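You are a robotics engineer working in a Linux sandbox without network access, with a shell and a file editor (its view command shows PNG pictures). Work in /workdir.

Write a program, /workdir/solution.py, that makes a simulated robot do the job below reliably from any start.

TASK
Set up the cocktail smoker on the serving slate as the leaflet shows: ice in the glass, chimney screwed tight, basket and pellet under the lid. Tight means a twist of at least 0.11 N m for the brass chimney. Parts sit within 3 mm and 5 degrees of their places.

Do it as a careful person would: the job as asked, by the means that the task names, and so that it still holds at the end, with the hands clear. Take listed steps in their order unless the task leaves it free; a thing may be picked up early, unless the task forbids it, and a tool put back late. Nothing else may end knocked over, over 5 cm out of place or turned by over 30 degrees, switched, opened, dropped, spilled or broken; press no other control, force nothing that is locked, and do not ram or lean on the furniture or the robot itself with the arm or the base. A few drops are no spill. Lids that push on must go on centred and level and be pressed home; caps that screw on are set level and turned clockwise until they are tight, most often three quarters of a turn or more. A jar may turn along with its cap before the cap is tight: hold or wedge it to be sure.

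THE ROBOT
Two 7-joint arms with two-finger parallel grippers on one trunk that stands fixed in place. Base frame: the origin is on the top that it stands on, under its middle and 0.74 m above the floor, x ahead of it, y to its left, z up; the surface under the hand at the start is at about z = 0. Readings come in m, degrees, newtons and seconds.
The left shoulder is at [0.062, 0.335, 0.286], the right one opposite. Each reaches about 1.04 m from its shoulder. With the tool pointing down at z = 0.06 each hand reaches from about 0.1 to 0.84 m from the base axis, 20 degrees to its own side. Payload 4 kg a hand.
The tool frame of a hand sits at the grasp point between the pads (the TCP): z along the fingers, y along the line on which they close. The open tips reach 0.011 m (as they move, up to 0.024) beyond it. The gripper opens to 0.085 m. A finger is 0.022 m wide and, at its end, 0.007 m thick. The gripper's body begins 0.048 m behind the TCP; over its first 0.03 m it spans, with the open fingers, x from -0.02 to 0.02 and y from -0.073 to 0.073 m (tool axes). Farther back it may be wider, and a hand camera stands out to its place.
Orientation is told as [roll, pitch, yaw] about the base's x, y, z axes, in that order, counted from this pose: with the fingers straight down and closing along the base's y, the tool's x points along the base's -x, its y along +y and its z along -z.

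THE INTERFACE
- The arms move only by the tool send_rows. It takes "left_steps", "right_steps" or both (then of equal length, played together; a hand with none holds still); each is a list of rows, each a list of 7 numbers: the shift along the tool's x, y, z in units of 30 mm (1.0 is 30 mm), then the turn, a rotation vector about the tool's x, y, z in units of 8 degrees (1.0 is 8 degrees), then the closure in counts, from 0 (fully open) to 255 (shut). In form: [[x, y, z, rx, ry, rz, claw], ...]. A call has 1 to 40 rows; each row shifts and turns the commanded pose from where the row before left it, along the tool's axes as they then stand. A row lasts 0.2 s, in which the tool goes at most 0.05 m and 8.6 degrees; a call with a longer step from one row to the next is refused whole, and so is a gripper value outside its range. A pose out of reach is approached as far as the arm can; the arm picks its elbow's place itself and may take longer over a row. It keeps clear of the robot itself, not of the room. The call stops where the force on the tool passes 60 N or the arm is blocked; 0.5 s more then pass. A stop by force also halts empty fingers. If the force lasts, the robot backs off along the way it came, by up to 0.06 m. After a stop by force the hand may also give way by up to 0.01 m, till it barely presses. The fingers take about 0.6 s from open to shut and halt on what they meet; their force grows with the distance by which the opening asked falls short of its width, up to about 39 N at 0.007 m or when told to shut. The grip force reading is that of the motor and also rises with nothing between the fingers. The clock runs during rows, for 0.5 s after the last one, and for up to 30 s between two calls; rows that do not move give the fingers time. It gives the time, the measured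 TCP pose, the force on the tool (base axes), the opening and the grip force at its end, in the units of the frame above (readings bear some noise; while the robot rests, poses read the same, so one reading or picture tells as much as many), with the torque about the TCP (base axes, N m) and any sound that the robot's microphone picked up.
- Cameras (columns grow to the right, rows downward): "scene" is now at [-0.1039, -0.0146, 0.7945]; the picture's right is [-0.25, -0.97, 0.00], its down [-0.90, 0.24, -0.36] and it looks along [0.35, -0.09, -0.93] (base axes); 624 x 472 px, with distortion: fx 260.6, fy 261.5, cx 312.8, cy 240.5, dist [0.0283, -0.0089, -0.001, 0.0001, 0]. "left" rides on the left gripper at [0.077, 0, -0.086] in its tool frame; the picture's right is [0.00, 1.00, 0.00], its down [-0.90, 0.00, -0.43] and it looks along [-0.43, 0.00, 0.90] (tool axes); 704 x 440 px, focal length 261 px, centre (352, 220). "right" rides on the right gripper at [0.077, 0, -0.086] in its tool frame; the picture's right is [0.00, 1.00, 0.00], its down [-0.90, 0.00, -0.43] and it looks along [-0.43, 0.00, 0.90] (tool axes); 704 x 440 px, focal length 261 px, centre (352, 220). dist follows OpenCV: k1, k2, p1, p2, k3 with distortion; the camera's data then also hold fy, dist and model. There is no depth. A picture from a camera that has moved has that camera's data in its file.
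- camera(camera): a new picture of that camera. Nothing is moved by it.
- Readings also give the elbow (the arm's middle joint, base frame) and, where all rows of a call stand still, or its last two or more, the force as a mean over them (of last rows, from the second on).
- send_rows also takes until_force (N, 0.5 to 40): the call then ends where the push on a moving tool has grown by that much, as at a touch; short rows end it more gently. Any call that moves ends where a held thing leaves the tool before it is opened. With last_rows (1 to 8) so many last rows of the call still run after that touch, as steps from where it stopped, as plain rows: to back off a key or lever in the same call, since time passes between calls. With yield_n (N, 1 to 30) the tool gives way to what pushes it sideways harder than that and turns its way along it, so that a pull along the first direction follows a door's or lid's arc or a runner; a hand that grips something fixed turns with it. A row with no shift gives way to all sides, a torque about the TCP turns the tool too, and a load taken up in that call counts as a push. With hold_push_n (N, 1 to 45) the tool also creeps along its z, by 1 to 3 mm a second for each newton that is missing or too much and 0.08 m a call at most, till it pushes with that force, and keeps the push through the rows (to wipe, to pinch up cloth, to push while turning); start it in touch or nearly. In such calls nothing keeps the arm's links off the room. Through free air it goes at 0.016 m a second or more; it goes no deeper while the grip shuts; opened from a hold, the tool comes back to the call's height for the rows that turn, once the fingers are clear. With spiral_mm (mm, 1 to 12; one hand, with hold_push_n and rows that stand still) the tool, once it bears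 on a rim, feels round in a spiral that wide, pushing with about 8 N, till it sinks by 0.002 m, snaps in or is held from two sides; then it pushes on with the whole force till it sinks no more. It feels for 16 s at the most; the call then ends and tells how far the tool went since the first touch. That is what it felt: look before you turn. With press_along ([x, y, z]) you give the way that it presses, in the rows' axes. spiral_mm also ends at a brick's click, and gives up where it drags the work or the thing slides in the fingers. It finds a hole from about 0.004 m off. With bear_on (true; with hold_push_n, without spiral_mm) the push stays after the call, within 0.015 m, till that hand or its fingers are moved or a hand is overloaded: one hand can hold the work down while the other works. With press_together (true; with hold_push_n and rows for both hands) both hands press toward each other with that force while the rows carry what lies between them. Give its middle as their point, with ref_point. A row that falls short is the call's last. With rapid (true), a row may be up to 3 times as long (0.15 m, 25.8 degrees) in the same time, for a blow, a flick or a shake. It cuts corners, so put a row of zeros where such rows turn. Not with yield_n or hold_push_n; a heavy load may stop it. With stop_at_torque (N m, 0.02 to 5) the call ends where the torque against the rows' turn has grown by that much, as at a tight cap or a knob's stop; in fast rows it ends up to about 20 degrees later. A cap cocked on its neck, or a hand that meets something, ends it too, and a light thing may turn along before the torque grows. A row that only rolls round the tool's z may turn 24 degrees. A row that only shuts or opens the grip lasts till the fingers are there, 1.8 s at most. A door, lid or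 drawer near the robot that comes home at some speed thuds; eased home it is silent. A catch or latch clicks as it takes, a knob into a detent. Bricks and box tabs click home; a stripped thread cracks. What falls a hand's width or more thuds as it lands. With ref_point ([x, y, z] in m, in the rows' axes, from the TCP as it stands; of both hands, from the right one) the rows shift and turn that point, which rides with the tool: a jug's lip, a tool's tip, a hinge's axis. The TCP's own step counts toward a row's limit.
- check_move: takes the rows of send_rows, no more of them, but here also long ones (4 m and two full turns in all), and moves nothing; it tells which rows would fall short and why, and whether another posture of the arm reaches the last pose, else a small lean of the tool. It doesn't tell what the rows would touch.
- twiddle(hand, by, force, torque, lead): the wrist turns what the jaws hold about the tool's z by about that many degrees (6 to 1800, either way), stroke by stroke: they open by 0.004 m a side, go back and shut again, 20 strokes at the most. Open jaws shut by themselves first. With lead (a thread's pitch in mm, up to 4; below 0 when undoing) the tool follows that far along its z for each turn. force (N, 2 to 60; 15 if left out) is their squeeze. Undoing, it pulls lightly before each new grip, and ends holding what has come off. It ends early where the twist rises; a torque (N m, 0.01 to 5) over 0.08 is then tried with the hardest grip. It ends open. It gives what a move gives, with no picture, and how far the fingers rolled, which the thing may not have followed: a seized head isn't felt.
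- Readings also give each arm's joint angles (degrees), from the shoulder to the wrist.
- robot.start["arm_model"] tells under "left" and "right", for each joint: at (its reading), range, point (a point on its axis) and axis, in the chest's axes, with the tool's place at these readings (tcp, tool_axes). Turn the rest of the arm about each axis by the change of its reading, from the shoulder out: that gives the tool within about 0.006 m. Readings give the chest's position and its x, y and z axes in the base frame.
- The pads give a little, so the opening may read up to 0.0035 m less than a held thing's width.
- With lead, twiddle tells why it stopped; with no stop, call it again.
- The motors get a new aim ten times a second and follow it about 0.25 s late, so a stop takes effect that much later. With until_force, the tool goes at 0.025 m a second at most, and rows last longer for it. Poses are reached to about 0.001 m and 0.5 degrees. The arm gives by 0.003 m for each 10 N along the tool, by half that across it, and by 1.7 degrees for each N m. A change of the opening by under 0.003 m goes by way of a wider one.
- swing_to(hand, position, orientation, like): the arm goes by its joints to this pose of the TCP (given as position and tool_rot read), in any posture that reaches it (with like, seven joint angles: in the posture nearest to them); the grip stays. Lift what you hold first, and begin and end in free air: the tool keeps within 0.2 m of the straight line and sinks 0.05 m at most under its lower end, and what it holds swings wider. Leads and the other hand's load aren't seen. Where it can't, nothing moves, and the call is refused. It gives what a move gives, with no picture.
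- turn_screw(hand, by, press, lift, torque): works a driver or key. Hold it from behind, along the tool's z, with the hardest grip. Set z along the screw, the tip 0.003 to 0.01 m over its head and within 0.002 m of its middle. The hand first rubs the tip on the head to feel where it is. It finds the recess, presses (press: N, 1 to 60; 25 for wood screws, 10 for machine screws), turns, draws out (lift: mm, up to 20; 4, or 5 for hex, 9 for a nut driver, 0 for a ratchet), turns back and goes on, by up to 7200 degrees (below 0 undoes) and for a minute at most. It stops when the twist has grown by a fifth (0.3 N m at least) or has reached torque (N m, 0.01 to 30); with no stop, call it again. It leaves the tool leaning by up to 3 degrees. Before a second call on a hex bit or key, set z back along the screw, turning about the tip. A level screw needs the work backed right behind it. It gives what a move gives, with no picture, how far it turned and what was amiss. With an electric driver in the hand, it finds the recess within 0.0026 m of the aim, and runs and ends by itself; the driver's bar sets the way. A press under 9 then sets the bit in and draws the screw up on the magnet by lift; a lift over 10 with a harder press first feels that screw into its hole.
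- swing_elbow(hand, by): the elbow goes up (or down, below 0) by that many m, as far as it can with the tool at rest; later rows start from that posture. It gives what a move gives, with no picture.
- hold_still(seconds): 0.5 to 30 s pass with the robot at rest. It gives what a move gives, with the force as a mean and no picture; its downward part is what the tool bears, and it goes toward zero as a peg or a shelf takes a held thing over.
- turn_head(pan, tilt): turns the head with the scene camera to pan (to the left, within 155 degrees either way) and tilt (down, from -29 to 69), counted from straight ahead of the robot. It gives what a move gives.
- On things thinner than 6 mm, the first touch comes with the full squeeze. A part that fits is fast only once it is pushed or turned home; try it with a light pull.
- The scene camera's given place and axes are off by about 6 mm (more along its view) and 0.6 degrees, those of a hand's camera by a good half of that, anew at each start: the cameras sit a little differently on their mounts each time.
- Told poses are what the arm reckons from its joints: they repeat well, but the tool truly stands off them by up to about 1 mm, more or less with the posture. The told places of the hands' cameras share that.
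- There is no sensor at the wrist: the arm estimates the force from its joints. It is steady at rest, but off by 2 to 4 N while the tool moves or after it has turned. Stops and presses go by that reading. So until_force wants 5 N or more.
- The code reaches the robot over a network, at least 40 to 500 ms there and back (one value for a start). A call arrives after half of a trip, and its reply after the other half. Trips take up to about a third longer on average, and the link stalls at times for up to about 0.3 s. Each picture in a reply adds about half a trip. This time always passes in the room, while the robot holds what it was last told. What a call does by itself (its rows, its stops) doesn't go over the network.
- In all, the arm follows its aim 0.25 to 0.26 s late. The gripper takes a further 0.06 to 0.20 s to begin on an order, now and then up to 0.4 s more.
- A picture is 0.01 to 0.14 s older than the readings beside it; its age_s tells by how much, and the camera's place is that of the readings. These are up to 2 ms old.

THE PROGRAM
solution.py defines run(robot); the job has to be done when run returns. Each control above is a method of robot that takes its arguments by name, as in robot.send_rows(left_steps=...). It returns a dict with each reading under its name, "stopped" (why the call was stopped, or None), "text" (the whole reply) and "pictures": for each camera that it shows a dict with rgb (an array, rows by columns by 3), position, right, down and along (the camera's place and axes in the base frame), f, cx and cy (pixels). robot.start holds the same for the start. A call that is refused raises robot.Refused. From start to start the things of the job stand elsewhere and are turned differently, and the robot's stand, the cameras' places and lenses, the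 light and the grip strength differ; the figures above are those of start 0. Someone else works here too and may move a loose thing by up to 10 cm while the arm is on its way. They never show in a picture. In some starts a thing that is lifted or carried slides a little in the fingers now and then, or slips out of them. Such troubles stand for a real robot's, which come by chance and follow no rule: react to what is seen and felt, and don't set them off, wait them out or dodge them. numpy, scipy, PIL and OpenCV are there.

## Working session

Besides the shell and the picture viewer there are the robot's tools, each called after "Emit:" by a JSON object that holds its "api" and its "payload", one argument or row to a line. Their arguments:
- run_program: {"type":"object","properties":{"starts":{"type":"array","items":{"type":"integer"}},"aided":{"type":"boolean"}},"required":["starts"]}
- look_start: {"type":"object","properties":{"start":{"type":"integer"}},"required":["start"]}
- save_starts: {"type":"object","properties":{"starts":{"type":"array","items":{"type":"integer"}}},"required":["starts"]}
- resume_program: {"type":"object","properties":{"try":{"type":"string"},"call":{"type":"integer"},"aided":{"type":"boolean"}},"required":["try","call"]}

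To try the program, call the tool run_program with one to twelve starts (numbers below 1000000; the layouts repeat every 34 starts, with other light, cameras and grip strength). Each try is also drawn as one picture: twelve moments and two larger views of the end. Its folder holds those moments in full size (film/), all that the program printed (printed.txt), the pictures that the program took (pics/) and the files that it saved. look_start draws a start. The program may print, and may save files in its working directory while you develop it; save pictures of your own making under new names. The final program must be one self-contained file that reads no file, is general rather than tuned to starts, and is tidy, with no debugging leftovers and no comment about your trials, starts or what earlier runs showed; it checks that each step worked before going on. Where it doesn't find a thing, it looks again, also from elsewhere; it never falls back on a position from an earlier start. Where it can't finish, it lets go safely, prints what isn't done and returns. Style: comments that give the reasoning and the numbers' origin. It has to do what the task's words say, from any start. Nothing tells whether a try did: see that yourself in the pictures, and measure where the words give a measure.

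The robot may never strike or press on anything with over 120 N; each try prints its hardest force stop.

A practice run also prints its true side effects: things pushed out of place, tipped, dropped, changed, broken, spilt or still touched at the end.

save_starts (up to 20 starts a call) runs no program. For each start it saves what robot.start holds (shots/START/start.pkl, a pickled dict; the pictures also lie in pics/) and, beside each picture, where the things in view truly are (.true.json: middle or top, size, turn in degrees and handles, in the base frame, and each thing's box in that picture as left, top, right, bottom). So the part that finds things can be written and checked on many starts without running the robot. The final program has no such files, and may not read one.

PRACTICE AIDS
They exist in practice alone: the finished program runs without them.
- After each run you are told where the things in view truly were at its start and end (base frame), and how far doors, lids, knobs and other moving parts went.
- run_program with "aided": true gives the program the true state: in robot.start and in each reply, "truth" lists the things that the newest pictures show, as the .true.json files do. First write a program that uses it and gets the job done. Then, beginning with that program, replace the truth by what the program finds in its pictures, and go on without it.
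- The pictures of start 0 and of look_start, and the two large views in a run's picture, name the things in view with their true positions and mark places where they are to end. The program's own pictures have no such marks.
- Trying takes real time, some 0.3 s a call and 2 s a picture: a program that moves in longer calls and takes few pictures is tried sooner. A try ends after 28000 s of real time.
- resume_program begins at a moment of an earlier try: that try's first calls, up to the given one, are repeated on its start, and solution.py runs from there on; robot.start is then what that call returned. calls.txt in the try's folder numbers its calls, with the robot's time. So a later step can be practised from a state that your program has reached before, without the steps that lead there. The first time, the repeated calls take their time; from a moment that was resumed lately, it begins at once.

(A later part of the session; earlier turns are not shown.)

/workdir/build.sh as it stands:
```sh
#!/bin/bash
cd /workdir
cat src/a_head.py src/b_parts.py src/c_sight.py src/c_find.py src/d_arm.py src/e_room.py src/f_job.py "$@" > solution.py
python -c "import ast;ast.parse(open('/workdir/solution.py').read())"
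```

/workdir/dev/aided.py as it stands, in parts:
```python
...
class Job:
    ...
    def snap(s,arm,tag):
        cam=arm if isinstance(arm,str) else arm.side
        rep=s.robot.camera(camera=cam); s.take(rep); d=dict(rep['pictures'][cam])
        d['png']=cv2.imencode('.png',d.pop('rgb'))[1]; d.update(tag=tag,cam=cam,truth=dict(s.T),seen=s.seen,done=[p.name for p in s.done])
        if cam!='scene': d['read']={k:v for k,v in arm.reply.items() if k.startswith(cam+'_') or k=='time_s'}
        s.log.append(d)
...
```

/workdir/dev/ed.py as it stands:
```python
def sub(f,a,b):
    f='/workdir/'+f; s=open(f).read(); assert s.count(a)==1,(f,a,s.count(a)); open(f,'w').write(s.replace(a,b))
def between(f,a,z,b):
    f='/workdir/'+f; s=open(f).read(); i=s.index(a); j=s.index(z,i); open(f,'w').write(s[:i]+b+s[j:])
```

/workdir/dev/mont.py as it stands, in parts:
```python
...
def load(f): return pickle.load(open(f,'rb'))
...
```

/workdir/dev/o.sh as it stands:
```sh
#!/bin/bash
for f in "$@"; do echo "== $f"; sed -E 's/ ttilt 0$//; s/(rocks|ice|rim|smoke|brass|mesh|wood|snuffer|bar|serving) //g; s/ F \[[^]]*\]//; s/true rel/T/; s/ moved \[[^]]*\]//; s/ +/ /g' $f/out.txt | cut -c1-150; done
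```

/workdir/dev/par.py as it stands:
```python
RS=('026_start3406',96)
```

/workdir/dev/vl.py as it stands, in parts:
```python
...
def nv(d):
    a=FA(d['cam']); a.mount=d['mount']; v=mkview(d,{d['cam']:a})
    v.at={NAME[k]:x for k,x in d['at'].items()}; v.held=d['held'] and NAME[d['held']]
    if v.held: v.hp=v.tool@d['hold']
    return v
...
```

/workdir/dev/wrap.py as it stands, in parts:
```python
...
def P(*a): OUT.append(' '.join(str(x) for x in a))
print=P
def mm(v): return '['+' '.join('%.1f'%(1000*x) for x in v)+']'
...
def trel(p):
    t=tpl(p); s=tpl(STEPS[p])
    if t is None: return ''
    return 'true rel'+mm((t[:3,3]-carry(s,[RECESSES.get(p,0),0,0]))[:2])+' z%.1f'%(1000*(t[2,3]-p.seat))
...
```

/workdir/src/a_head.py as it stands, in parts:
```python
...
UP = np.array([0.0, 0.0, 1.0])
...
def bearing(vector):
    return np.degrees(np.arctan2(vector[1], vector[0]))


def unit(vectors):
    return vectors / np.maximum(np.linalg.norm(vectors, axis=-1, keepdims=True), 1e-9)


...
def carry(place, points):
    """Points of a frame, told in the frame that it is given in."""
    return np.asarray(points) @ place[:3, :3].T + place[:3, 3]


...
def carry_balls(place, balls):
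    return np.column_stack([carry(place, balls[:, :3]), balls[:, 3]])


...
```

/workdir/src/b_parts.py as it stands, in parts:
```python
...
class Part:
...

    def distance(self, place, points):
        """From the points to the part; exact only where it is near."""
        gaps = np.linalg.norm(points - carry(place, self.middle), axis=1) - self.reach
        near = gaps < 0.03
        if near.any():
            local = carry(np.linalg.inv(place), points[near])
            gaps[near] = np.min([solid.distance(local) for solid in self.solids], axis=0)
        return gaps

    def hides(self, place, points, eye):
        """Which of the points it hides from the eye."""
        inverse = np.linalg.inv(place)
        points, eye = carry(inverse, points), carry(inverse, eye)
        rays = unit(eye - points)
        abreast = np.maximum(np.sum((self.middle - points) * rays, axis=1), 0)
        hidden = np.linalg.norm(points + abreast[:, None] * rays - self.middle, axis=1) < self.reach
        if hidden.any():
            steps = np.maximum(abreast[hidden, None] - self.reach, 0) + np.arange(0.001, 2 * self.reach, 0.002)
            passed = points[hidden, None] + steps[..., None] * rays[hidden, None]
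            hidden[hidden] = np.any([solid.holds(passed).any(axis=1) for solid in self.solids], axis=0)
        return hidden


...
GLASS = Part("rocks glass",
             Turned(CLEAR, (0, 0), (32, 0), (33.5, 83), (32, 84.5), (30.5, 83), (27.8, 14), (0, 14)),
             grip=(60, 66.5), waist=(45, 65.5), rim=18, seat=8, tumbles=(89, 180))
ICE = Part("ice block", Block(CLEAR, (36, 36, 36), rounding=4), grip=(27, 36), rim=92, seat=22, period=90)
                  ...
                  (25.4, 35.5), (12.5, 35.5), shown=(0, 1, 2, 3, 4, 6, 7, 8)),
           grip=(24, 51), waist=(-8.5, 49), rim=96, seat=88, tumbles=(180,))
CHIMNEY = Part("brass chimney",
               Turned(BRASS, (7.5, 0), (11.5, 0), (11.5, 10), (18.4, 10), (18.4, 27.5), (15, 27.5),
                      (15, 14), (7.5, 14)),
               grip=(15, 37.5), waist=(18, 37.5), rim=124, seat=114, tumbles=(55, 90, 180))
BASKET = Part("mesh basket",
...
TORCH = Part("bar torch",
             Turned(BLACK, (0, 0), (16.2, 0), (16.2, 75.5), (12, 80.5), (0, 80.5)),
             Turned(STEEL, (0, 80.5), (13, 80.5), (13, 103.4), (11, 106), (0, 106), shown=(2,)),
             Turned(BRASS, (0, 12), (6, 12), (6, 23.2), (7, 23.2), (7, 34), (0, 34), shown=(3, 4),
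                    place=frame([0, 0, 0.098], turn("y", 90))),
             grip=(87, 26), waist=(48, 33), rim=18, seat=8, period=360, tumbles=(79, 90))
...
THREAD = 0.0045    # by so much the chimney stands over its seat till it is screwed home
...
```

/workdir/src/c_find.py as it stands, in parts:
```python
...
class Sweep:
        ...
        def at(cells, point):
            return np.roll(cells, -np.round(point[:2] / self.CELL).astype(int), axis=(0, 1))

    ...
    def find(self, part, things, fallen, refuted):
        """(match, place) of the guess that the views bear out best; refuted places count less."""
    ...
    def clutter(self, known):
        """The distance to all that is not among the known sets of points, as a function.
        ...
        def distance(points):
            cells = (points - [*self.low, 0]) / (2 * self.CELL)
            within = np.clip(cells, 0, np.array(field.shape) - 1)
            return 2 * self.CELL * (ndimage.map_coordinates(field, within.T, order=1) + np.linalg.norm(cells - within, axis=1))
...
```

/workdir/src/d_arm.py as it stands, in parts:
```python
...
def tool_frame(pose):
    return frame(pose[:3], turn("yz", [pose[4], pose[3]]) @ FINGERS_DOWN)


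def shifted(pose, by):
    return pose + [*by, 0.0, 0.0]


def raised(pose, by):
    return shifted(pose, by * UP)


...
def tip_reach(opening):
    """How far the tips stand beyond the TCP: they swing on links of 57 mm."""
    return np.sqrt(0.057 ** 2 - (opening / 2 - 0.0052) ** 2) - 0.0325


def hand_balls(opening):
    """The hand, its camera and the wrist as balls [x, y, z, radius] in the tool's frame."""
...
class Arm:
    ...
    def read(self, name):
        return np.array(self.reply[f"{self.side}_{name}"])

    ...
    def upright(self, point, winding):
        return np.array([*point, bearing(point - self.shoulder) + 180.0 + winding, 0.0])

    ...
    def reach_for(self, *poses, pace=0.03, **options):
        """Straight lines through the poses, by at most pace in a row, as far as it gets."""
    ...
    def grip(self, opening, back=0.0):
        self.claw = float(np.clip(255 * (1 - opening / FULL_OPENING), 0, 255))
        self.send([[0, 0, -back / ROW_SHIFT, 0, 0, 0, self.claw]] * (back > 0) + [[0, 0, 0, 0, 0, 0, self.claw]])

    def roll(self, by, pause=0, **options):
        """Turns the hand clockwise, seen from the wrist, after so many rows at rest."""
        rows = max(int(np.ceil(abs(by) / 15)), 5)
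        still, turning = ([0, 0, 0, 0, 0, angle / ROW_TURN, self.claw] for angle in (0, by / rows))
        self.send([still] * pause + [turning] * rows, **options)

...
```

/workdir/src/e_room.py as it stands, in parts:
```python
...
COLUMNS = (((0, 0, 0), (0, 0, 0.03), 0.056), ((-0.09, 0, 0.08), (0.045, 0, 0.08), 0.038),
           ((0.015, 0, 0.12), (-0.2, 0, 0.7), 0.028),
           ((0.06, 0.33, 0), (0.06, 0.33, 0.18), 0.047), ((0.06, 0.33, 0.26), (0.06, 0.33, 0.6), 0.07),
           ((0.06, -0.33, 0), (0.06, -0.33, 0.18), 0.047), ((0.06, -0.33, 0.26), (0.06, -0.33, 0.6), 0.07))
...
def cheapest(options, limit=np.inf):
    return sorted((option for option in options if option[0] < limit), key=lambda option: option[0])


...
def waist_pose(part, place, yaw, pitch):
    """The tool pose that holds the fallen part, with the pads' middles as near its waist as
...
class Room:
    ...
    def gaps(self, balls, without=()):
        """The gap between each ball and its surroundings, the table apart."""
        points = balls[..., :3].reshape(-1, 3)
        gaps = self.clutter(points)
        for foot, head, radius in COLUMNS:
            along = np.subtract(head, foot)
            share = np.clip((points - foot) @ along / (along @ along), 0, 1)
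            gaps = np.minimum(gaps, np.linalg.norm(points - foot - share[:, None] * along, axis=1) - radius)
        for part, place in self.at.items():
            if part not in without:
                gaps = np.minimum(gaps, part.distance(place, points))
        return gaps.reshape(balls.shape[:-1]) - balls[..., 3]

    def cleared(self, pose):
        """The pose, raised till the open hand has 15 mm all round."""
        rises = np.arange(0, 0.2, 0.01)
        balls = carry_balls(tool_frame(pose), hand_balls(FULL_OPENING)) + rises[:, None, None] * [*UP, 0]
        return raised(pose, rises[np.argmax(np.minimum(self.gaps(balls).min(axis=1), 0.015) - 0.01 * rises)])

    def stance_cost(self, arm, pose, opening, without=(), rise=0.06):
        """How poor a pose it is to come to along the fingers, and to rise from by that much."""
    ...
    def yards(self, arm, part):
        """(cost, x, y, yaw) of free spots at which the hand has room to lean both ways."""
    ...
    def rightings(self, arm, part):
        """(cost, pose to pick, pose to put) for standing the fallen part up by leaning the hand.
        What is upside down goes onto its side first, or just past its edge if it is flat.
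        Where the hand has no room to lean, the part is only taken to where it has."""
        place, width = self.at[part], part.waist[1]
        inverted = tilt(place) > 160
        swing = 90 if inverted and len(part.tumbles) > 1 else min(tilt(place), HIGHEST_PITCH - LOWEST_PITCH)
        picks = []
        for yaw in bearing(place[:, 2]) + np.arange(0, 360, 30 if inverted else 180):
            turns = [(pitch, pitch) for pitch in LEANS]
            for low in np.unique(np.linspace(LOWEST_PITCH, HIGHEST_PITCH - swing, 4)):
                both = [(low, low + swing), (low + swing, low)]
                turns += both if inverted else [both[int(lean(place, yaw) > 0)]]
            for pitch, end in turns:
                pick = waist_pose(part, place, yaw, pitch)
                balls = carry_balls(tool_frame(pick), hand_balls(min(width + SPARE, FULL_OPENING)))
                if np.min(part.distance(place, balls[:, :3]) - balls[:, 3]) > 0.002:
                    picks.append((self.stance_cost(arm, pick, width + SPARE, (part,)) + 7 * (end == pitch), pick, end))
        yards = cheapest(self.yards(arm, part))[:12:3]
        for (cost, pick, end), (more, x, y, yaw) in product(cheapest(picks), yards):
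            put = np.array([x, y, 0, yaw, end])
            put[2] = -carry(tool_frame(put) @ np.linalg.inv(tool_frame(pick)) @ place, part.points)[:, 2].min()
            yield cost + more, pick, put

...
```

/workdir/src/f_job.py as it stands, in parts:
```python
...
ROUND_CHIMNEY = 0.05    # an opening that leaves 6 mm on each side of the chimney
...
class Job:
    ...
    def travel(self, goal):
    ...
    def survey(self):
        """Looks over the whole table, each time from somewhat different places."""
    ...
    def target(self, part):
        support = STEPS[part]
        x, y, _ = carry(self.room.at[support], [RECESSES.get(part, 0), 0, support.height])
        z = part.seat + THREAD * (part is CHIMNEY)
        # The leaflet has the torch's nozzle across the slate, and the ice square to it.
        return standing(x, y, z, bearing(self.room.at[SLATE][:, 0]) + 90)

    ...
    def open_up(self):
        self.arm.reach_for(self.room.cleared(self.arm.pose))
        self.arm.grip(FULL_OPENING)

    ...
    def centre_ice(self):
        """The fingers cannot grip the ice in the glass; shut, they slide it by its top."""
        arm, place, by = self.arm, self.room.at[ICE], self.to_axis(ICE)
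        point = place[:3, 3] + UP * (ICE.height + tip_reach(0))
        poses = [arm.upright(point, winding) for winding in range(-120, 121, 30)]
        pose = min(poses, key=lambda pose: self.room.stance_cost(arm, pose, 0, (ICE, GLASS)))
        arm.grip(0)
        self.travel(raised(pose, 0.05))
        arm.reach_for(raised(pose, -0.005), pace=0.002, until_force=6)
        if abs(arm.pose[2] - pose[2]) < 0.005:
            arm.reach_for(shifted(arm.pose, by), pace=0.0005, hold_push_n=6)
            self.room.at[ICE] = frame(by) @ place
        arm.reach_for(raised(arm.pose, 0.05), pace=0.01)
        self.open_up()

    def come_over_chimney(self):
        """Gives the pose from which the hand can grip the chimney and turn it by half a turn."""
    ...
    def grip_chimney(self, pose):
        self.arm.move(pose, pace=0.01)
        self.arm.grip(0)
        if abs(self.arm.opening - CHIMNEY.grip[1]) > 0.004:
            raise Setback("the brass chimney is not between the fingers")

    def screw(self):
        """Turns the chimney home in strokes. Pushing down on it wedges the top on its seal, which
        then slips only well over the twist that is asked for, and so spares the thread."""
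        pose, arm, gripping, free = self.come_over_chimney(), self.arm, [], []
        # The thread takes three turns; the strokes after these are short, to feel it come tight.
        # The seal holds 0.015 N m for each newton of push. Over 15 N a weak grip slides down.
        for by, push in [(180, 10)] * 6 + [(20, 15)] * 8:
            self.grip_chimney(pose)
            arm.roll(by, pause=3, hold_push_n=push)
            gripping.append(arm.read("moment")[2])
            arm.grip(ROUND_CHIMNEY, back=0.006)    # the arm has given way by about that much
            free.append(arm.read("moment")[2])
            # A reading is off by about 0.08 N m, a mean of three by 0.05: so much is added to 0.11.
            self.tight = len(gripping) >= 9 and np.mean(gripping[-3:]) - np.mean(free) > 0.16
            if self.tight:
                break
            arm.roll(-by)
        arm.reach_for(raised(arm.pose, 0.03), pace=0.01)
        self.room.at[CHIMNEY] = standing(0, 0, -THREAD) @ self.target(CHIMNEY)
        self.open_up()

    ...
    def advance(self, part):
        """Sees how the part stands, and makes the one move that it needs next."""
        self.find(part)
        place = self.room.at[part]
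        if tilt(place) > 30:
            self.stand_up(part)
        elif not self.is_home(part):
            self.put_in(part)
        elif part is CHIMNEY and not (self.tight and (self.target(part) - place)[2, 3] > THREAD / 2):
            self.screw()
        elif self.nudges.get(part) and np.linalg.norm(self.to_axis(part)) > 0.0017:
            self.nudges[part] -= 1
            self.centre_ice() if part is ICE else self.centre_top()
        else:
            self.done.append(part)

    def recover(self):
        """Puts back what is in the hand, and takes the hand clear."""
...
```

```bash
cd /workdir; dev/o.sh runs/032_start3409 | grep -B5 -A4 "down \[0.4 -1.0 4.4"; dev/o.sh runs/032_start3412 | grep -E "block"; for p in glass seal top chimney basket pellet lid; do echo -n "$p: "; for f in runs/032* runs/026*; do dev/o.sh $f | grep "DONE $p" | sed -E 's/.*axis \[([^]]*)\].*/\1/' | awk '{printf "%.1f ", sqrt($1*$1+$2*$2)}'; done; echo; done; grep -h "seen ice" runs/032*/out.txt | awk '{print $7}' | tr '\n' ' '
```

```text
DONE block off [0.2 0.3 0.0] T[1.0 1.0] z0.0 axis [0.8 0.1] [1.0 1.0] t 295.5 #141
 seen seal r v31 1 q0.73 [202.8 -153.0 0.4] tilt 0.1 err[0.8 1.0 0.4]
 plan left [135. 0.] [107. 0.] cost 0.6
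 take seal v33 q0.67 err[1.0 0.0 0.3]
 put_in glass v36 q0.48 err[1.7 0.5 -1.2]
 down [0.4 -1.0 4.4] T[-1.0 1.0] z-2.0
 down [3.7 -3.4 1.1] T[2.0 -1.0] z0.0
 seen seal l v37 1 q0.78 [318.3 -79.6 85.4] tilt 0.3 err[1.3 -0.6 0.4]
DONE seal off [0.6 -0.4 0.4] T[0.0 0.0] z0.0 axis [1.5 -0.7] [1.0 0.0] t 394.4 #190
 seen top l v39 1 q0.60 [425.5 44.3 0.5] tilt 0.3 err[0.5 -0.7 0.5]
 seen block l v23 1 q0.55 [213.4 25.2 0.1] tilt 0.1 err[-0.6 1.2 0.1] y-0.1
 take block v25 q0.48 err[-0.8 1.1 0.5] y0.0
 seen block l v29 1 q0.59 [361.0 -147.5 22.0] tilt 0.0 err[-1.0 0.5 0.0] y-0.0
 seen block l v31 1 q0.57 [360.8 -147.8 22.0] tilt 0.0 err[-1.2 1.2 0.0] y0.0
 seen block l v33 1 q0.57 [360.9 -148.7 22.0] tilt 0.0 err[-1.1 0.3 0.0] y0.1
 seen block l v35 1 q0.58 [360.5 -148.8 22.0] tilt 0.1 err[-0.5 1.2 0.0] y0.1
DONE block off [-0.2 -1.8 0.0] T[0.0 -2.0] z0.0 axis [1.4 -2.4] [1.0 -3.0] t 409.3 #190
glass: 0.8 0.6 0.6 0.3 0.5 0.5 1.0 1.2 1.1 0.9 0.9 0.2 
seal: 0.9 1.7 0.8 1.4 1.3 0.1 1.1 1.3 1.5 1.4 1.5 1.6 
top: 1.2 2.0 1.0 2.0 1.3 0.6 1.5 1.3 0.8 2.1 1.7 2.1 
chimney: 0.4 0.9 1.2 0.9 0.9 0.6 0.8 1.6 1.3 0.9 0.8 
basket: 0.8 1.2 0.8 1.2 1.7 0.7 0.6 1.9 1.4 0.6 0.6 
pellet: 1.6 2.0 1.9 2.0 1.8 1.4 0.4 1.9 2.1 1.4 1.4 
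lid: 0.7 1.6 0.8 0.8 0.7 0.4 1.0 1.4 1.4 0.4 1.7 
q0.52 q0.49 q0.55 q0.48 q0.60 q0.50 q0.52 q0.50 q0.45 q0.55 q0.59 q0.57 q0.57 q0.58 q0.49 q0.43 q0.43 q0.46 q0.18 q0.17 q0.58 q0.57 q0.60 q0.61 q0.50 q0.52 
```

```bash
cd /workdir; python3 -c "
import pickle
S=pickle.load(open('runs/032_start3412/snap.pkl','rb')); print([(k,v['part'].split()[1]) for k,v in S.items()][:8])"
cat > dev/x3.py <<'E'
def _run(robot):
    global RESUME
    RESUME=RS
    job=Job(robot); job.recover(); job.survey(); job.part='ice block'
    job.find(ICE)
    for k,(push,pace,op) in enumerate(VAR):
        arm,place=job.arm,job.room.at[ICE]
        by=(job.target(ICE)-place)[:3,3]*[1,1,0]; by=unit(by)*.003
        point = place[:3, 3] + UP * (ICE.height + tip_reach(op))
        pose = min([arm.upright(point, w) for w in range(-120, 121, 30)], key=lambda pose: job.room.stance_cost(arm, pose, 0, (ICE, GLASS)))
        arm.grip(op); job.travel(raised(pose, 0.05))
        arm.reach_for(raised(pose, -0.005), pace=0.002, until_force=6); a=arm.pose; fa=arm.read('force'); t0=trel(ICE)
        if push: arm.reach_for(shifted(arm.pose, by), pace=pace, hold_push_n=push)
        else: arm.reach_for(raised(arm.pose,-.002),raised(shifted(arm.pose, by),-.002), pace=pace)
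        b=arm.pose; fb=arm.read('force'); t1=trel(ICE)
        arm.reach_for(raised(arm.pose, 0.05), pace=0.01); job.open_up()
        n=len(OUT); job.find(ICE); del OUT[n:]
        P(push,pace,op,'by',mm(by[:2]),'touch',mm((a-pose)[:3]),fa,'went',mm((b-a)[:3]),fb,'moved',mm((job.room.at[ICE]-place)[:2,3]),t0[8:-5],t1[8:-5],trel(ICE)[8:-5])
E
echo "RS=('032_start3412',RC); VAR=[(6,.0005,0),(12,.0005,0),(0,.0005,0),(6,.003,0),(12,.0002,0),(6,.0005,.015),(12,.003,.015)]" > dev/par.py
```

```text
[(53, 'glass'), (89, 'glass'), (100, 'block'), (134, 'block'), (150, 'block'), (166, 'block'), (182, 'block'), (190, 'seal')]
```

```bash
cd /workdir; sed -i 's/RC)/134)/' dev/par.py; ./build.sh dev/wrap.py dev/x3.py dev/par.py
```

```text
(no output)
```

Emit:
{"api": "resume_program", "payload": {
  "try": "032_start3412",
  "call": 134,
  "aided": true
}}

```text
start 3412: the program ran to its end; ended at 534 s after 120 calls; force stops 0; side effects: none; picture: runs/033_start3412/film.png
truly, at the start (base frame, m): serving slate middle [0.36, -0.175, 0.009], turned -90.0 degrees; rocks glass middle [0.126, -0.08, 0.042], turned -7.0 degrees; ice block middle [0.214, 0.024, 0.018], turned 11.0 degrees; rim seal middle [0.229, -0.123, 0.006], turned -80.0 degrees; smoke top middle [0.475, -0.055, 0.018], turned -90.0 degrees; mesh basket middle [0.291, -0.346, 0.012], turned 113.0 degrees; wood pellet middle [0.224, -0.232, 0.016], turned -125.0 degrees; snuffer lid middle [0.478, -0.242, 0.035], turned -176.0 degrees; bar torch middle [0.379, -0.419, 0.054], turned -15.0 degrees; brass chimney middle [0.17, -0.312, 0.014], turned -143.0 degrees; ice dish middle [0.38, 0.005, 0.005], turned -90.0 degrees; thumb nut middle [0.39, 0.115, 0.01], turned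 -90.0 degrees; thumb nut middle [0.335, 0.115, 0.01], turned -90.0 degrees; yellow button middle [0.273, 0.153, 0.007], turned -90.0 degrees; smoker leaflet middle [0.629, -0.175, 0.133], turned -90.0 degrees; button plate middle [0.475, 0.18, 0.014], turned -90.0 degrees
truly, at the end (base frame, m): serving slate middle [0.36, -0.175, 0.009], turned -90.0 degrees; rocks glass middle [0.361, -0.148, 0.05], turned 10.0 degrees; ice block middle [0.363, -0.15, 0.04], turned 89.0 degrees; rim seal middle [0.229, -0.123, 0.006], turned -80.0 degrees; smoke top middle [0.475, -0.055, 0.018], turned -90.0 degrees; mesh basket middle [0.291, -0.346, 0.012], turned 113.0 degrees; wood pellet middle [0.224, -0.232, 0.016], turned -125.0 degrees; snuffer lid middle [0.478, -0.242, 0.035], turned -176.0 degrees; bar torch middle [0.379, -0.419, 0.054], turned -15.0 degrees; brass chimney middle [0.17, -0.312, 0.014], turned -143.0 degrees; ice dish middle [0.38, 0.005, 0.005], turned -90.0 degrees; thumb nut middle [0.335, 0.115, 0.01], turned -90.0 degrees; smoker leaflet middle [0.629, -0.175, 0.133], turned -90.0 degrees; thumb nut middle [0.39, 0.115, 0.01], turned -90.0 degrees; yellow button middle [0.273, 0.153, 0.007], turned -90.0 degrees; blue button middle [0.265, 0.199, 0.007], turned -90.0 degrees
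12 0.0005 0 by [-2.4 -1.8] touch [-0.5 -0.1 -0.4] [-1.4  1.5 -0.5] wen
0 0.0005 0 by [-0.6 2.9] touch [0.4 -0.4 -0.4] [ 0.  -0.4  1.2] went [
6 0.003 0 by [1.8 -2.4] touch [-0.0 -1.9 -0.6] [ 1.3  1.  -1.1] went [
12 0.0002 0 by [-2.2 2.1] touch [-0.3 -0.2 -0.3] [-0.4  2.1  1.5] went
6 0.0005 0.015 by [-2.6 1.6] touch [0.2 -0.6 -0.1] [-1.4  0.   0.8] we
12 0.003 0.015 by [2.3 -1.9] touch [-0.5 -0.0 -0.3] [ 1.7 -0.7  2. ] w
cpu 5 pics 16
```

```bash
cd /workdir; cat runs/033*/out.txt
```

```text
 
  seen ice block l v0 1 q0.59 [360.7 -147.4 22.0] tilt 0.0 err[-1.3 0.6 0.0] y0.0 ttilt 0
6 0.0005 0 by [-0.3 3.0] touch [-0.5 0.1 -0.3] [-0.4 -2.6  3.3] went [0.0 0.6 -0.3] [-0.7 -2.4  5.6] moved [0.3 0.8] [1.0 -1.0] [0.0 -1.0] [1.0 0.0]
12 0.0005 0 by [-2.4 -1.8] touch [-0.5 -0.1 -0.4] [-1.4  1.5 -0.5] went [0.2 -0.8 0.1] [ 0.8  4.2 11.4] moved [-0.0 -1.6] [1.0 0.0] [1.0 0.0] [1.0 -1.0]
0 0.0005 0 by [-0.6 2.9] touch [0.4 -0.4 -0.4] [ 0.  -0.4  1.2] went [-0.7 1.9 0.1] [ 0.5 -1.4  2.8] moved [-1.0 2.2] [1.0 -1.0] [0.0 0.0] [0.0 2.0]
6 0.003 0 by [1.8 -2.4] touch [-0.0 -1.9 -0.6] [ 1.3  1.  -1.1] went [2.0 -1.8 0.3] [-2.   3.7  6.7] moved [2.0 -1.8] [0.0 1.0] [2.0 -1.0] [2.0 -1.0]
12 0.0002 0 by [-2.2 2.1] touch [-0.3 -0.2 -0.3] [-0.4  2.1  1.5] went [0.1 -0.3 0.0] [-0.9  0.1 12.5] moved [-0.9 0.6] [2.0 -1.0] [2.0 -1.0] [1.0 0.0]
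6 0.0005 0.015 by [-2.6 1.6] touch [0.2 -0.6 -0.1] [-1.4  0.   0.8] went [-0.5 0.0 -0.1] [1.6 0.7 6.5] moved [-0.7 0.6] [1.0 0.0] [1.0 0.0] [0.0 1.0]
12 0.003 0.015 by [2.3 -1.9] touch [-0.5 -0.0 -0.3] [ 1.7 -0.7  2. ] went [2.4 -2.2 0.0] [-1.7  4.1 10.9] moved [2.0 -2.0] [0.0 1.0] [2.0 -2.0] [2.0 -2.0]
cpu 5 pics 16
```

```bash
cd /workdir/dev; python3 - <<'E'
from ed import *
sub('src/f_job.py','arm.reach_for(shifted(arm.pose, by), pace=0.0005, hold_push_n=6)','arm.reach_for(shifted(arm.pose, by), hold_push_n=6)')
between('src/f_job.py','''    def screw(self):''','''            if self.tight:''','''    def screw(self, half_turns):
        """Turns the chimney home in strokes. Pushing down on it wedges the top on its seal, which
        then slips only at twice the twist that is asked for, and so spares the thread."""
        pose, arm, gripping, free = self.come_over_chimney(), self.arm, [], []
        # The seal holds 0.015 N m for each newton of push; over 15 N a weak grip slides down.
        # The last strokes are short, to feel it come tight.
        for by, push in [(180, 10)] * half_turns + [(20, 15)] * 8:
            self.grip_chimney(pose)
            arm.roll(by, pause=3, hold_push_n=push)
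            twist = arm.read("moment")[2]
            arm.grip(ROUND_CHIMNEY, back=0.006)    # the arm has given way by about that much
            if by < 180:    # the reading's zero depends on how far the wrist is turned
                gripping.append(twist)
                free.append(arm.read("moment")[2])
            # A mean of three readings is off by about 0.05 N m: so much is added to the task's 0.11.
            self.tight = len(gripping) >= 3 and np.mean(gripping[-3:]) - np.mean(free) > 0.16
''')
sub('src/f_job.py','''        elif part is CHIMNEY and not (self.tight and (self.target(part) - place)[2, 3] > THREAD / 2):
            self.screw()
''','''        elif part is CHIMNEY and place[2, 3] > part.seat + THREAD / 2:
            self.screw(half_turns=6)    # its thread takes three turns
        elif part is CHIMNEY and not self.tight:
            self.screw(half_turns=1)
''')
E
cd ..; echo "PARTS=((TORCH,1),(GLASS,1),(SEAL,1),(TOP,1),(BASKET,1))" > dev/par.py; ./build.sh dev/wrap.py dev/topple.py dev/par.py; grep -h "DONE brass" runs/032*/out.txt runs/026*/out.txt | cut -c1-45 | awk '{printf "%s ",$7}'; grep -h "seen brass" runs/032*/out.txt | grep -E " 11[0-9]\.[0-9]\]| 12[0-9]\.[0-9]\]" | awk '{printf "%s ",$10}'
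```

```text
-4.8] -4.1] -3.7] -4.1] -4.8] -4.7] -4.5] -3.5] -4.4] -3.4] -3.9] 118.1] 114.0] 113.8] 113.7] 118.9] 114.4] 114.4] 118.5] 114.5] 113.8] 114.2] 113.7] 114.1] 114.0] 113.7] 113.8] 114.2] 113.9] 113.8] 114.1] 119.5] 114.8] 114.8] 119.3] 114.7] 114.4] 118.4] 114.1] 113.7] 119.0] 114.1] 113.8] 118.1] 113.8] 114.0] 
```

Emit:
{"api": "run_program", "payload": {
  "starts": [3415],
  "aided": true
}}

```text
start 3415: the program ran to its end; ended at 2053 s after 902 calls; force stops 0; side effects: none; picture: runs/034_start3415/film.png
truly, at the start (base frame, m): serving slate middle [0.307, -0.089, 0.009], turned -92.0 degrees; rocks glass middle [0.147, -0.097, 0.042], turned 106.0 degrees; ice block middle [0.399, -0.025, 0.018], turned 75.0 degrees; rim seal middle [0.095, -0.223, 0.006], turned 21.0 degrees; smoke top middle [0.185, 0.151, 0.018], turned -142.0 degrees; mesh basket middle [0.268, -0.24, 0.012], turned 148.0 degrees; wood pellet middle [0.225, -0.148, 0.016], turned -102.0 degrees; snuffer lid middle [0.193, -0.302, 0.035], turned 105.0 degrees; bar torch middle [0.102, 0.021, 0.054], turned 119.0 degrees; brass chimney middle [0.2, -0.001, 0.014], turned -111.0 degrees; thumb nut middle [0.34, 0.215, 0.01], turned -90.0 degrees; button plate middle [0.425, 0.28, 0.014], turned -90.0 degrees; ice dish middle [0.33, 0.105, 0.005], turned -90.0 degrees; plate rest middle [0.425, 0.28, 0.006], turned -90.0 degrees; thumb nut middle [0.285, 0.215, 0.01], turned -90.0 degrees; smoker leaflet middle [0.562, -0.053, 0.133], turned -88.0 degrees
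truly, at the end (base frame, m): serving slate middle [0.307, -0.089, 0.009], turned -92.0 degrees; rocks glass middle [0.138, -0.033, 0.042], turned 102.0 degrees; ice block middle [0.399, -0.025, 0.018], turned 75.0 degrees; rim seal middle [0.3, -0.323, 0.006], turned 115.0 degrees; smoke top middle [0.186, 0.128, 0.018], turned 44.0 degrees; mesh basket middle [0.3, -0.407, 0.012], turned 141.0 degrees; wood pellet middle [0.225, -0.148, 0.016], turned -102.0 degrees; snuffer lid middle [0.193, -0.302, 0.035], turned 105.0 degrees; bar torch middle [0.351, -0.303, 0.014], turned -150.0 degrees; brass chimney middle [0.2, -0.001, 0.014], turned -111.0 degrees; valve holder middle [0.32, 0.645, 0.009], turned -90.0 degrees; smoker leaflet middle [0.562, -0.053, 0.133], turned -88.0 degrees
setback stopped in row 14 (right hand): the held thing left the tool; 
setback the smoke top is not found
setback the smoke top is not found
END smoke top 0 #772
TIPPED mesh basket 90
END mesh basket 0 #902
cpu 425 pics 208
```

```bash
cd /workdir; dev/o.sh runs/034* | grep -v check_move | cut -c1-120 | head -110
```

```text
== runs/034_start3415
 
 seen torch r v15 1 q0.50 [105.8 13.5 0.1] tilt 0.2 err[-0.5 0.2 0.1] y-0.2
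 plan right [189. -30.] [300. 60.] cost 2.2
 take torch v17 q0.51 err[-0.6 -0.1 -0.3] y-0.5
 chart torch q0.45 [331.8 -252.4 16.3] tilt 90 miderr[7.6 4.8 2.3] ttilt 90
TIPPED torch 90
 seen torch l v28 1 q0.39 [332.8 -252.4 16.3] tilt 89.6 miderr[8.4 4.7 2.6] ttilt 90
 seen torch l v28 97 q0.40 [332.9 -252.5 16.7] tilt 89.9 miderr[8.4 4.6 2.8] ttilt 90
setback neither hand can get at the torch
 chart torch q0.44 [332.1 -252.3 16.2] tilt 90 miderr[7.6 4.8 2.2] ttilt 90
 seen torch r v39 1 q0.40 [331.5 -252.1 16.2] tilt 89.7 miderr[7.2 5.2 2.5] ttilt 90
 seen torch r v39 97 q0.40 [331.7 -251.9 16.9] tilt 90.4 miderr[7.2 5.2 2.5] ttilt 90
setback neither hand can get at the torch
 chart torch q0.42 [332.1 -252.4 16.2] tilt 90 miderr[7.5 4.7 2.2] ttilt 90
 seen torch l v50 1 q0.41 [332.7 -252.1 16.2] tilt 90.4 miderr[8.3 5.1 1.8] ttilt 90
 seen torch l v50 97 q0.41 [332.7 -252.0 15.7] tilt 90.1 miderr[8.3 5.2 1.6] ttilt 90
setback neither hand can get at the torch
 chart torch q0.43 [331.9 -252.2 16.4] tilt 90 miderr[7.6 5.0 2.4] ttilt 90
 seen torch r v61 1 q0.39 [331.5 -251.9 16.4] tilt 90.3 miderr[7.1 5.2 2.1] ttilt 90
 seen torch r v61 97 q0.41 [331.7 -251.8 16.9] tilt 91.2 miderr[7.0 5.1 1.8] ttilt 90
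setback neither hand can get at the torch
 chart torch q0.43 [331.9 -252.2 16.3] tilt 90 miderr[7.6 5.0 2.3] ttilt 90
 seen torch l v72 1 q0.40 [332.7 -252.6 16.3] tilt 89.7 miderr[8.3 4.6 2.6] ttilt 90
 seen torch l v72 97 q0.40 [332.7 -252.6 16.6] tilt 89.8 miderr[8.3 4.5 2.8] ttilt 90
setback neither hand can get at the torch
 chart torch q0.44 [331.9 -252.4 16.2] tilt 90 miderr[7.5 4.8 2.3] ttilt 90
END torch 90 #305
 seen glass r v83 1 q0.10 [146.0 -95.1 0.4] tilt 0.1 err[8.0 -62.1 0.4]
 seen glass r v83 27 q0.14 [145.8 -140.1 33.9] tilt 89.9 err[7.8 -107.1 33.9]
tip failed the glass is not found
 chart torch q0.45 [331.7 -252.3 16.2] tilt 90 miderr[7.5 4.9 2.3] ttilt 90
 chart glass q0.60 [137.1 -33.1 0.4] tilt 0 err[-0.9 -0.1 0.4]
 seen glass l v94 1 q0.56 [138.1 -33.2 0.5] tilt 0.2 err[0.1 -0.2 0.5]
END glass 0 #351
 seen seal l v96 1 q0.62 [95.4 -223.0 0.1] tilt 0.2 err[0.4 -0.0 0.1]
 #370 send_rows ['left hand out of reach, approached as far as the arm can: row 7 (row 7: the arm would meet the other']
 plan right [236. -38.] [270. 64.] cost 3.0
 take seal v98 q0.69 err[-1.0 0.5 -0.2]
 chart seal q0.62 [302.8 -437.7 11.2] tilt 180 miderr[-0.2 0.3 -0.3] ttilt 180
 chart torch q0.45 [331.9 -252.5 16.3] tilt 90 miderr[7.6 4.8 2.3] ttilt 90
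 chart glass q0.63 [137.0 -33.1 0.4] tilt 0 err[-1.0 -0.1 0.4]
TIPPED seal 180
 seen seal l v109 1 q0.51 [303.8 -437.9 11.2] tilt 179.8 miderr[0.8 0.1 -0.3] ttilt 180
 seen seal l v109 3 q0.50 [303.7 -437.8 10.6] tilt 179.7 miderr[0.7 0.2 -0.9] ttilt 180
 plan right [162. -40.] [270. 65.] cost 2.0
 take seal v111 q0.61 miderr[-1.2 0.6 -1.1] ttilt 180
setback the seal is not where it was
 chart seal q0.67 [299.9 -323.3 0.3] tilt 0 err[-0.1 -0.3 0.3]
 chart torch q0.41 [332.1 -252.5 16.4] tilt 90 miderr[7.6 4.6 2.4] ttilt 90
 chart glass q0.61 [137.2 -33.4 0.3] tilt 0 err[-0.8 -0.4 0.3]
 seen seal l v123 1 q0.73 [300.8 -323.5 0.3] tilt 0.1 err[0.8 -0.5 0.3]
 seen seal l v123 3 q0.73 [300.8 -323.5 0.2] tilt 0.1 err[0.8 -0.5 0.2]
END seal 0 #497
 seen top l v125 1 q0.63 [185.5 151.3 -0.0] tilt 0.2 err[0.5 0.3 -0.0]
 plan right [151. -38.] [150. 64.] cost 2.4
 take top v127 q0.60 err[-1.1 1.4 -0.6]
 #535 send_rows ['right hand out of reach, approached as far as the arm can: row 2 (row 2: the arm would meet the robo']
 #543 send_rows ['right hand out of reach, approached as far as the arm can: row 1 (row 1: the arm would meet the robo']
 chart top q0.63 [142.7 107.7 35.5] tilt 180 miderr[-0.2 0.7 -0.2] ttilt 180
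 chart seal q0.72 [299.8 -323.3 0.3] tilt 0 err[-0.2 -0.3 0.3]
 chart torch q0.40 [332.0 -252.5 16.3] tilt 90 miderr[7.6 4.7 2.3] ttilt 90
 chart glass q0.62 [137.4 -33.5 0.4] tilt 0 err[-0.6 -0.5 0.4]
TIPPED top 180
 seen top l v138 1 q0.58 [143.5 107.1 35.4] tilt 179.8 miderr[0.5 0.1 -0.3] ttilt 180
 seen top l v138 3 q0.62 [143.5 107.4 34.2] tilt 179.9 miderr[0.4 0.4 -1.5] ttilt 180
 plan right [229. -40.] [270. 65.] cost 2.0
 take top v140 q0.57 miderr[-1.5 0.0 -0.8] ttilt 180
 #593 send_rows ['stopped in row 14 (right hand): the held thing left the tool; the commanded pose is now the measured']
setback stopped in row 14 (right hand): the held thing left the tool; the commanded pose is now the measured one
 chart top q0.40 [189.4 48.0 35.7] tilt 180 miderr[-1.6 2.0 -5.0] ttilt 167
 chart seal q0.67 [300.0 -323.4 0.2] tilt 0 err[0.0 -0.4 0.2]
 chart torch q0.41 [332.0 -252.5 16.3] tilt 90 miderr[7.6 4.6 2.4] ttilt 90
 chart glass q0.63 [137.3 -33.3 0.3] tilt 0 err[-0.7 -0.3 0.3]
 seen top l v151 1 q0.29 [191.2 48.1 35.8] tilt 179.5 miderr[0.3 2.0 -5.0] ttilt 167
 seen top l v151 3 q0.61 [191.0 49.6 39.4] tilt 167.2 miderr[0.8 -0.3 -0.9] ttilt 167
 plan right [251. 0.] [180. 0.] cost 0.0
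 take top v153 q0.65 miderr[-0.0 0.2 -0.7] ttilt 167
 seen top r v155 1 q0.14 [119.2 182.6 41.4] tilt 166.7 miderr[-0.8 -15.4 6.1] ttilt 180
 seen top r v155 3 q0.15 [118.0 183.2 38.6] tilt 167.7 miderr[-1.8 -14.4 3.3] ttilt 180
 seen top r v157 1 q0.00 [300.0 -323.0 91.2] tilt 0.8 miderr[183.8 -520.2 91.0] ttilt 180
 seen top r v157 20 q0.00 [301.7 -325.9 97.1] tilt 2.8 miderr[185.8 -522.0 96.9] ttilt 180
setback the top is not found
 chart top q0.50 [115.6 196.7 35.6] tilt 180 miderr[-0.4 -0.3 -0.2] ttilt 180
 chart seal q0.70 [299.9 -323.4 0.3] tilt 0 err[-0.1 -0.4 0.3]
 chart torch q0.42 [331.9 -252.3 16.3] tilt 90 miderr[7.6 4.9 2.3] ttilt 90
 chart glass q0.60 [137.3 -33.0 0.5] tilt 0 err[-0.7 0.0 0.5]
 seen top l v168 1 q0.60 [116.2 196.6 35.5] tilt 179.6 miderr[0.2 -0.5 -0.2] ttilt 180
 seen top l v168 3 q0.61 [116.3 196.8 35.1] tilt 179.5 miderr[0.2 -0.3 -0.7] ttilt 180
 plan right [171. -40.] [180. 65.] cost 2.1
 take top v170 q0.46 miderr[-1.8 0.4 -0.3] ttilt 180
 seen top r v172 1 q0.14 [195.1 123.9 40.6] tilt 75.6 err[9.1 -4.1 40.6]
 seen top r v172 3 q0.14 [194.8 124.2 41.1] tilt 76.5 err[8.8 -3.8 41.1]
 seen top r v174 1 q0.00 [300.7 -324.6 92.6] tilt 3.7 err[114.7 -452.6 92.6]
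 seen top r v174 20 q0.01 [297.4 -322.6 98.8] tilt 10.0 err[111.4 -450.6 98.8]
setback the top is not found
 chart top q0.63 [186.0 127.7 0.2] tilt 0 err[-0.0 -0.3 0.2]
 chart seal q0.72 [299.9 -323.4 0.2] tilt 0 err[-0.1 -0.4 0.2]
 chart torch q0.41 [332.0 -252.4 16.3] tilt 90 miderr[7.7 4.8 2.3] ttilt 90
 chart glass q0.59 [137.3 -33.0 0.5] tilt 0 err[-0.7 0.0 0.5]
END top 0 #772
 seen basket l v185 1 q0.64 [268.6 -239.7 0.0] tilt 0.2 err[0.6 0.3 0.0]
 plan right [200. -30.] [270. 60.] cost 2.1
 take basket v187 q0.62 err[-0.7 1.0 0.0]
 chart top q0.66 [185.9 127.5 0.1] tilt 0 err[-0.1 -0.5 0.1]
 chart seal q0.72 [299.9 -323.4 0.3] tilt 0 err[-0.1 -0.4 0.3]
 chart torch q0.43 [332.1 -252.3 16.3] tilt 90 miderr[7.5 4.7 2.3] ttilt 90
 chart basket q0.54 [300.1 -392.9 13.7] tilt 90 miderr[-0.0 0.1 -0.3] ttilt 90
 chart glass q0.62 [137.0 -33.1 0.4] tilt 0 err[-1.0 -0.1 0.4]
TIPPED basket 90
```

```bash
cd /workdir; export OMP_NUM_THREADS=1; dev/o.sh runs/034* | sed -n 8,13p; cat > dev/t30.py <<'E'
from vl import *
import pickle
L=pickle.load(open('/workdir/runs/034_start3415/log.pkl','rb'))
v=nv(L[30]); room=Room(); room.at=v.at
def mkarm(side):
    a=Arm.__new__(Arm); a.side=side; a.sense=1. if side=='right' else -1.; a.shoulder=np.array([.06,-.33*a.sense,.286]); return a
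for side in('right','left'):
    arm=mkarm(side); o=cheapest(room.rightings(arm,TORCH)); print(side,len(o),[(round(c,1),p[3:].round(),q.round(2)) for c,p,q in o[:3]]); print(cheapest(room.yards(arm,TORCH))[:2])
place=room.at[TORCH]
for pitch in(-40,-25,0,50,65):
    pick=waist_pose(TORCH,place,bearing(place[:,2]),pitch); balls=carry_balls(tool_frame(pick),hand_balls(.049))
    print(pitch,pick,np.min(TORCH.distance(place,balls[:,:3])-balls[:,3]),[np.min(s.distance(carry(np.linalg.inv(place),balls[:,:3]))-balls[:,3]) for s in TORCH.solids])
E
python3 dev/t30.py
```

```text
 seen torch l v28 1 q0.39 [332.8 -252.4 16.3] tilt 89.6 miderr[8.4 4.7 2.6] ttilt 90
 seen torch l v28 97 q0.40 [332.9 -252.5 16.7] tilt 89.9 miderr[8.4 4.6 2.8] ttilt 90
setback neither hand can get at the torch
 chart torch q0.44 [332.1 -252.3 16.2] tilt 90 miderr[7.6 4.8 2.2] ttilt 90
 seen torch r v39 1 q0.40 [331.5 -252.1 16.2] tilt 89.7 miderr[7.2 5.2 2.5] ttilt 90
 seen torch r v39 97 q0.40 [331.7 -251.9 16.9] tilt 90.4 miderr[7.2 5.2 2.5] ttilt 90
right 0 []
[(np.float64(3.823921976786009), np.float64(0.36), np.float64(-0.3), 300), (np.float64(3.907949385126794), np.float64(0.42), np.float64(-0.3), 270)]
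left 0 []
[(np.float64(4.749510797837238), np.float64(0.54), np.float64(-0.06), 60), (np.float64(4.979546569502732), np.float64(0.54), np.float64(0.0), 60)]
-40 [  0.35  -0.29   0.03 -59.91 -40.  ] 0.0002695267814495639 [np.float64(0.007852500304874062), np.float64(0.023206061052525206), np.float64(0.030190014479758196)]
-25 [  0.35  -0.29   0.03 -59.91 -25.  ] -0.001224566233057764 [np.float64(0.007839795298199177), np.float64(0.023327536204868816), np.float64(0.02976813662310396)]
0 [  0.36  -0.29   0.03 -59.91   0.  ] -0.0036428501780746136 [np.float64(0.008383680707874944), np.float64(0.025050656263034505), np.float64(0.031056410127279267)]
50 [  0.36  -0.3    0.03 -59.91  50.  ] -0.006863893941402702 [np.float64(0.007928455313386928), np.float64(0.015011073726824212), np.float64(0.013396582283910819)]
65 [  0.36  -0.3    0.02 -59.91  65.  ] -0.008107479557443398 [np.float64(0.007875198308097481), np.float64(0.003896229105376431), np.float64(0.0034800011279806295)]
```

```bash
cd /workdir/dev; export OMP_NUM_THREADS=1; python3 - <<'E'
from ed import *
between('src/b_parts.py','''    def distance(self, place, points):''','''    def hides(''','''    def gaps(self, place, balls):
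        """Between it and the balls [x, y, z, radius]; exact only where they are near."""
        gaps = np.linalg.norm(balls[:, :3] - carry(place, self.middle), axis=1) - self.reach
        near = gaps - balls[:, 3] < 0.03
        if near.any():
            local = carry(np.linalg.inv(place), balls[near, :3])
            gaps[near] = np.min([solid.distance(local) for solid in self.solids], axis=0)
        return gaps - balls[:, 3]

''')
between('src/e_room.py','''        points = balls[..., :3].reshape(-1, 3)''','''    def cleared(''','''        shape, balls = balls.shape[:-1], balls.reshape(-1, 4)
        points = balls[:, :3]
        gaps = [self.clutter(points) - balls[:, 3]]
        for foot, head, radius in COLUMNS:
            along = np.subtract(head, foot)
            share = np.clip((points - foot) @ along / (along @ along), 0, 1)
            gaps.append(np.linalg.norm(points - foot - share[:, None] * along, axis=1) - radius - balls[:, 3])
        gaps += [part.gaps(place, balls) for part, place in self.at.items() if part not in without]
        return np.min(gaps, axis=0).reshape(shape)

''')
sub('src/e_room.py','if np.min(part.distance(place, balls[:, :3]) - balls[:, 3]) > 0.002:','if part.gaps(place, balls).min() > 0.002:')
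sub('src/b_parts.py','tumbles=(55, 90, 180)','tumbles=(52, 90, 180)')
sub('src/b_parts.py','seat=88, tumbles=(180,)','seat=88, tumbles=(180,)')
E
cd ..; grep -n "\.distance(" src/*.py; sed -i '/^place=room.at/,$d' dev/t30.py; python3 dev/t30.py | cut -c1-250;  echo "PARTS=((TORCH,1),(GLASS,1),(LID,1))" > dev/par.py; ./build.sh dev/wrap.py dev/topple.py dev/par.py
```

```text
src/b_parts.py:120:            gaps[near] = np.min([solid.distance(local) for solid in self.solids], axis=0)
right 136 [(np.float64(5.1), array([120., -25.]), array([  0.36,  -0.3 ,   0.05, 300.  ,  65.  ])), (np.float64(5.3), array([120., -25.]), array([ 0.42, -0.3 ,  0.05, 90.  , 65.  ])), (np.float64(5.3), array([120., -25.]), array([  0.48,  -0.3 ,   0.
[(np.float64(3.823921976786009), np.float64(0.36), np.float64(-0.3), 300), (np.float64(3.907949385126794), np.float64(0.42), np.float64(-0.3), 270)]
left 28 [(np.float64(11.4), array([120.,   0.]), array([ 0.48, -0.12,  0.03, 60.  ,  0.  ])), (np.float64(11.6), array([120.,   5.]), array([ 0.48, -0.12,  0.03, 60.  ,  5.  ])), (np.float64(11.9), array([120.,  10.]), array([ 0.48, -0.12,  0.03, 60.
[(np.float64(4.376309834356151), np.float64(0.48), np.float64(-0.12), 60), (np.float64(4.395721665083331), np.float64(0.48), np.float64(-0.12), 210)]
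```

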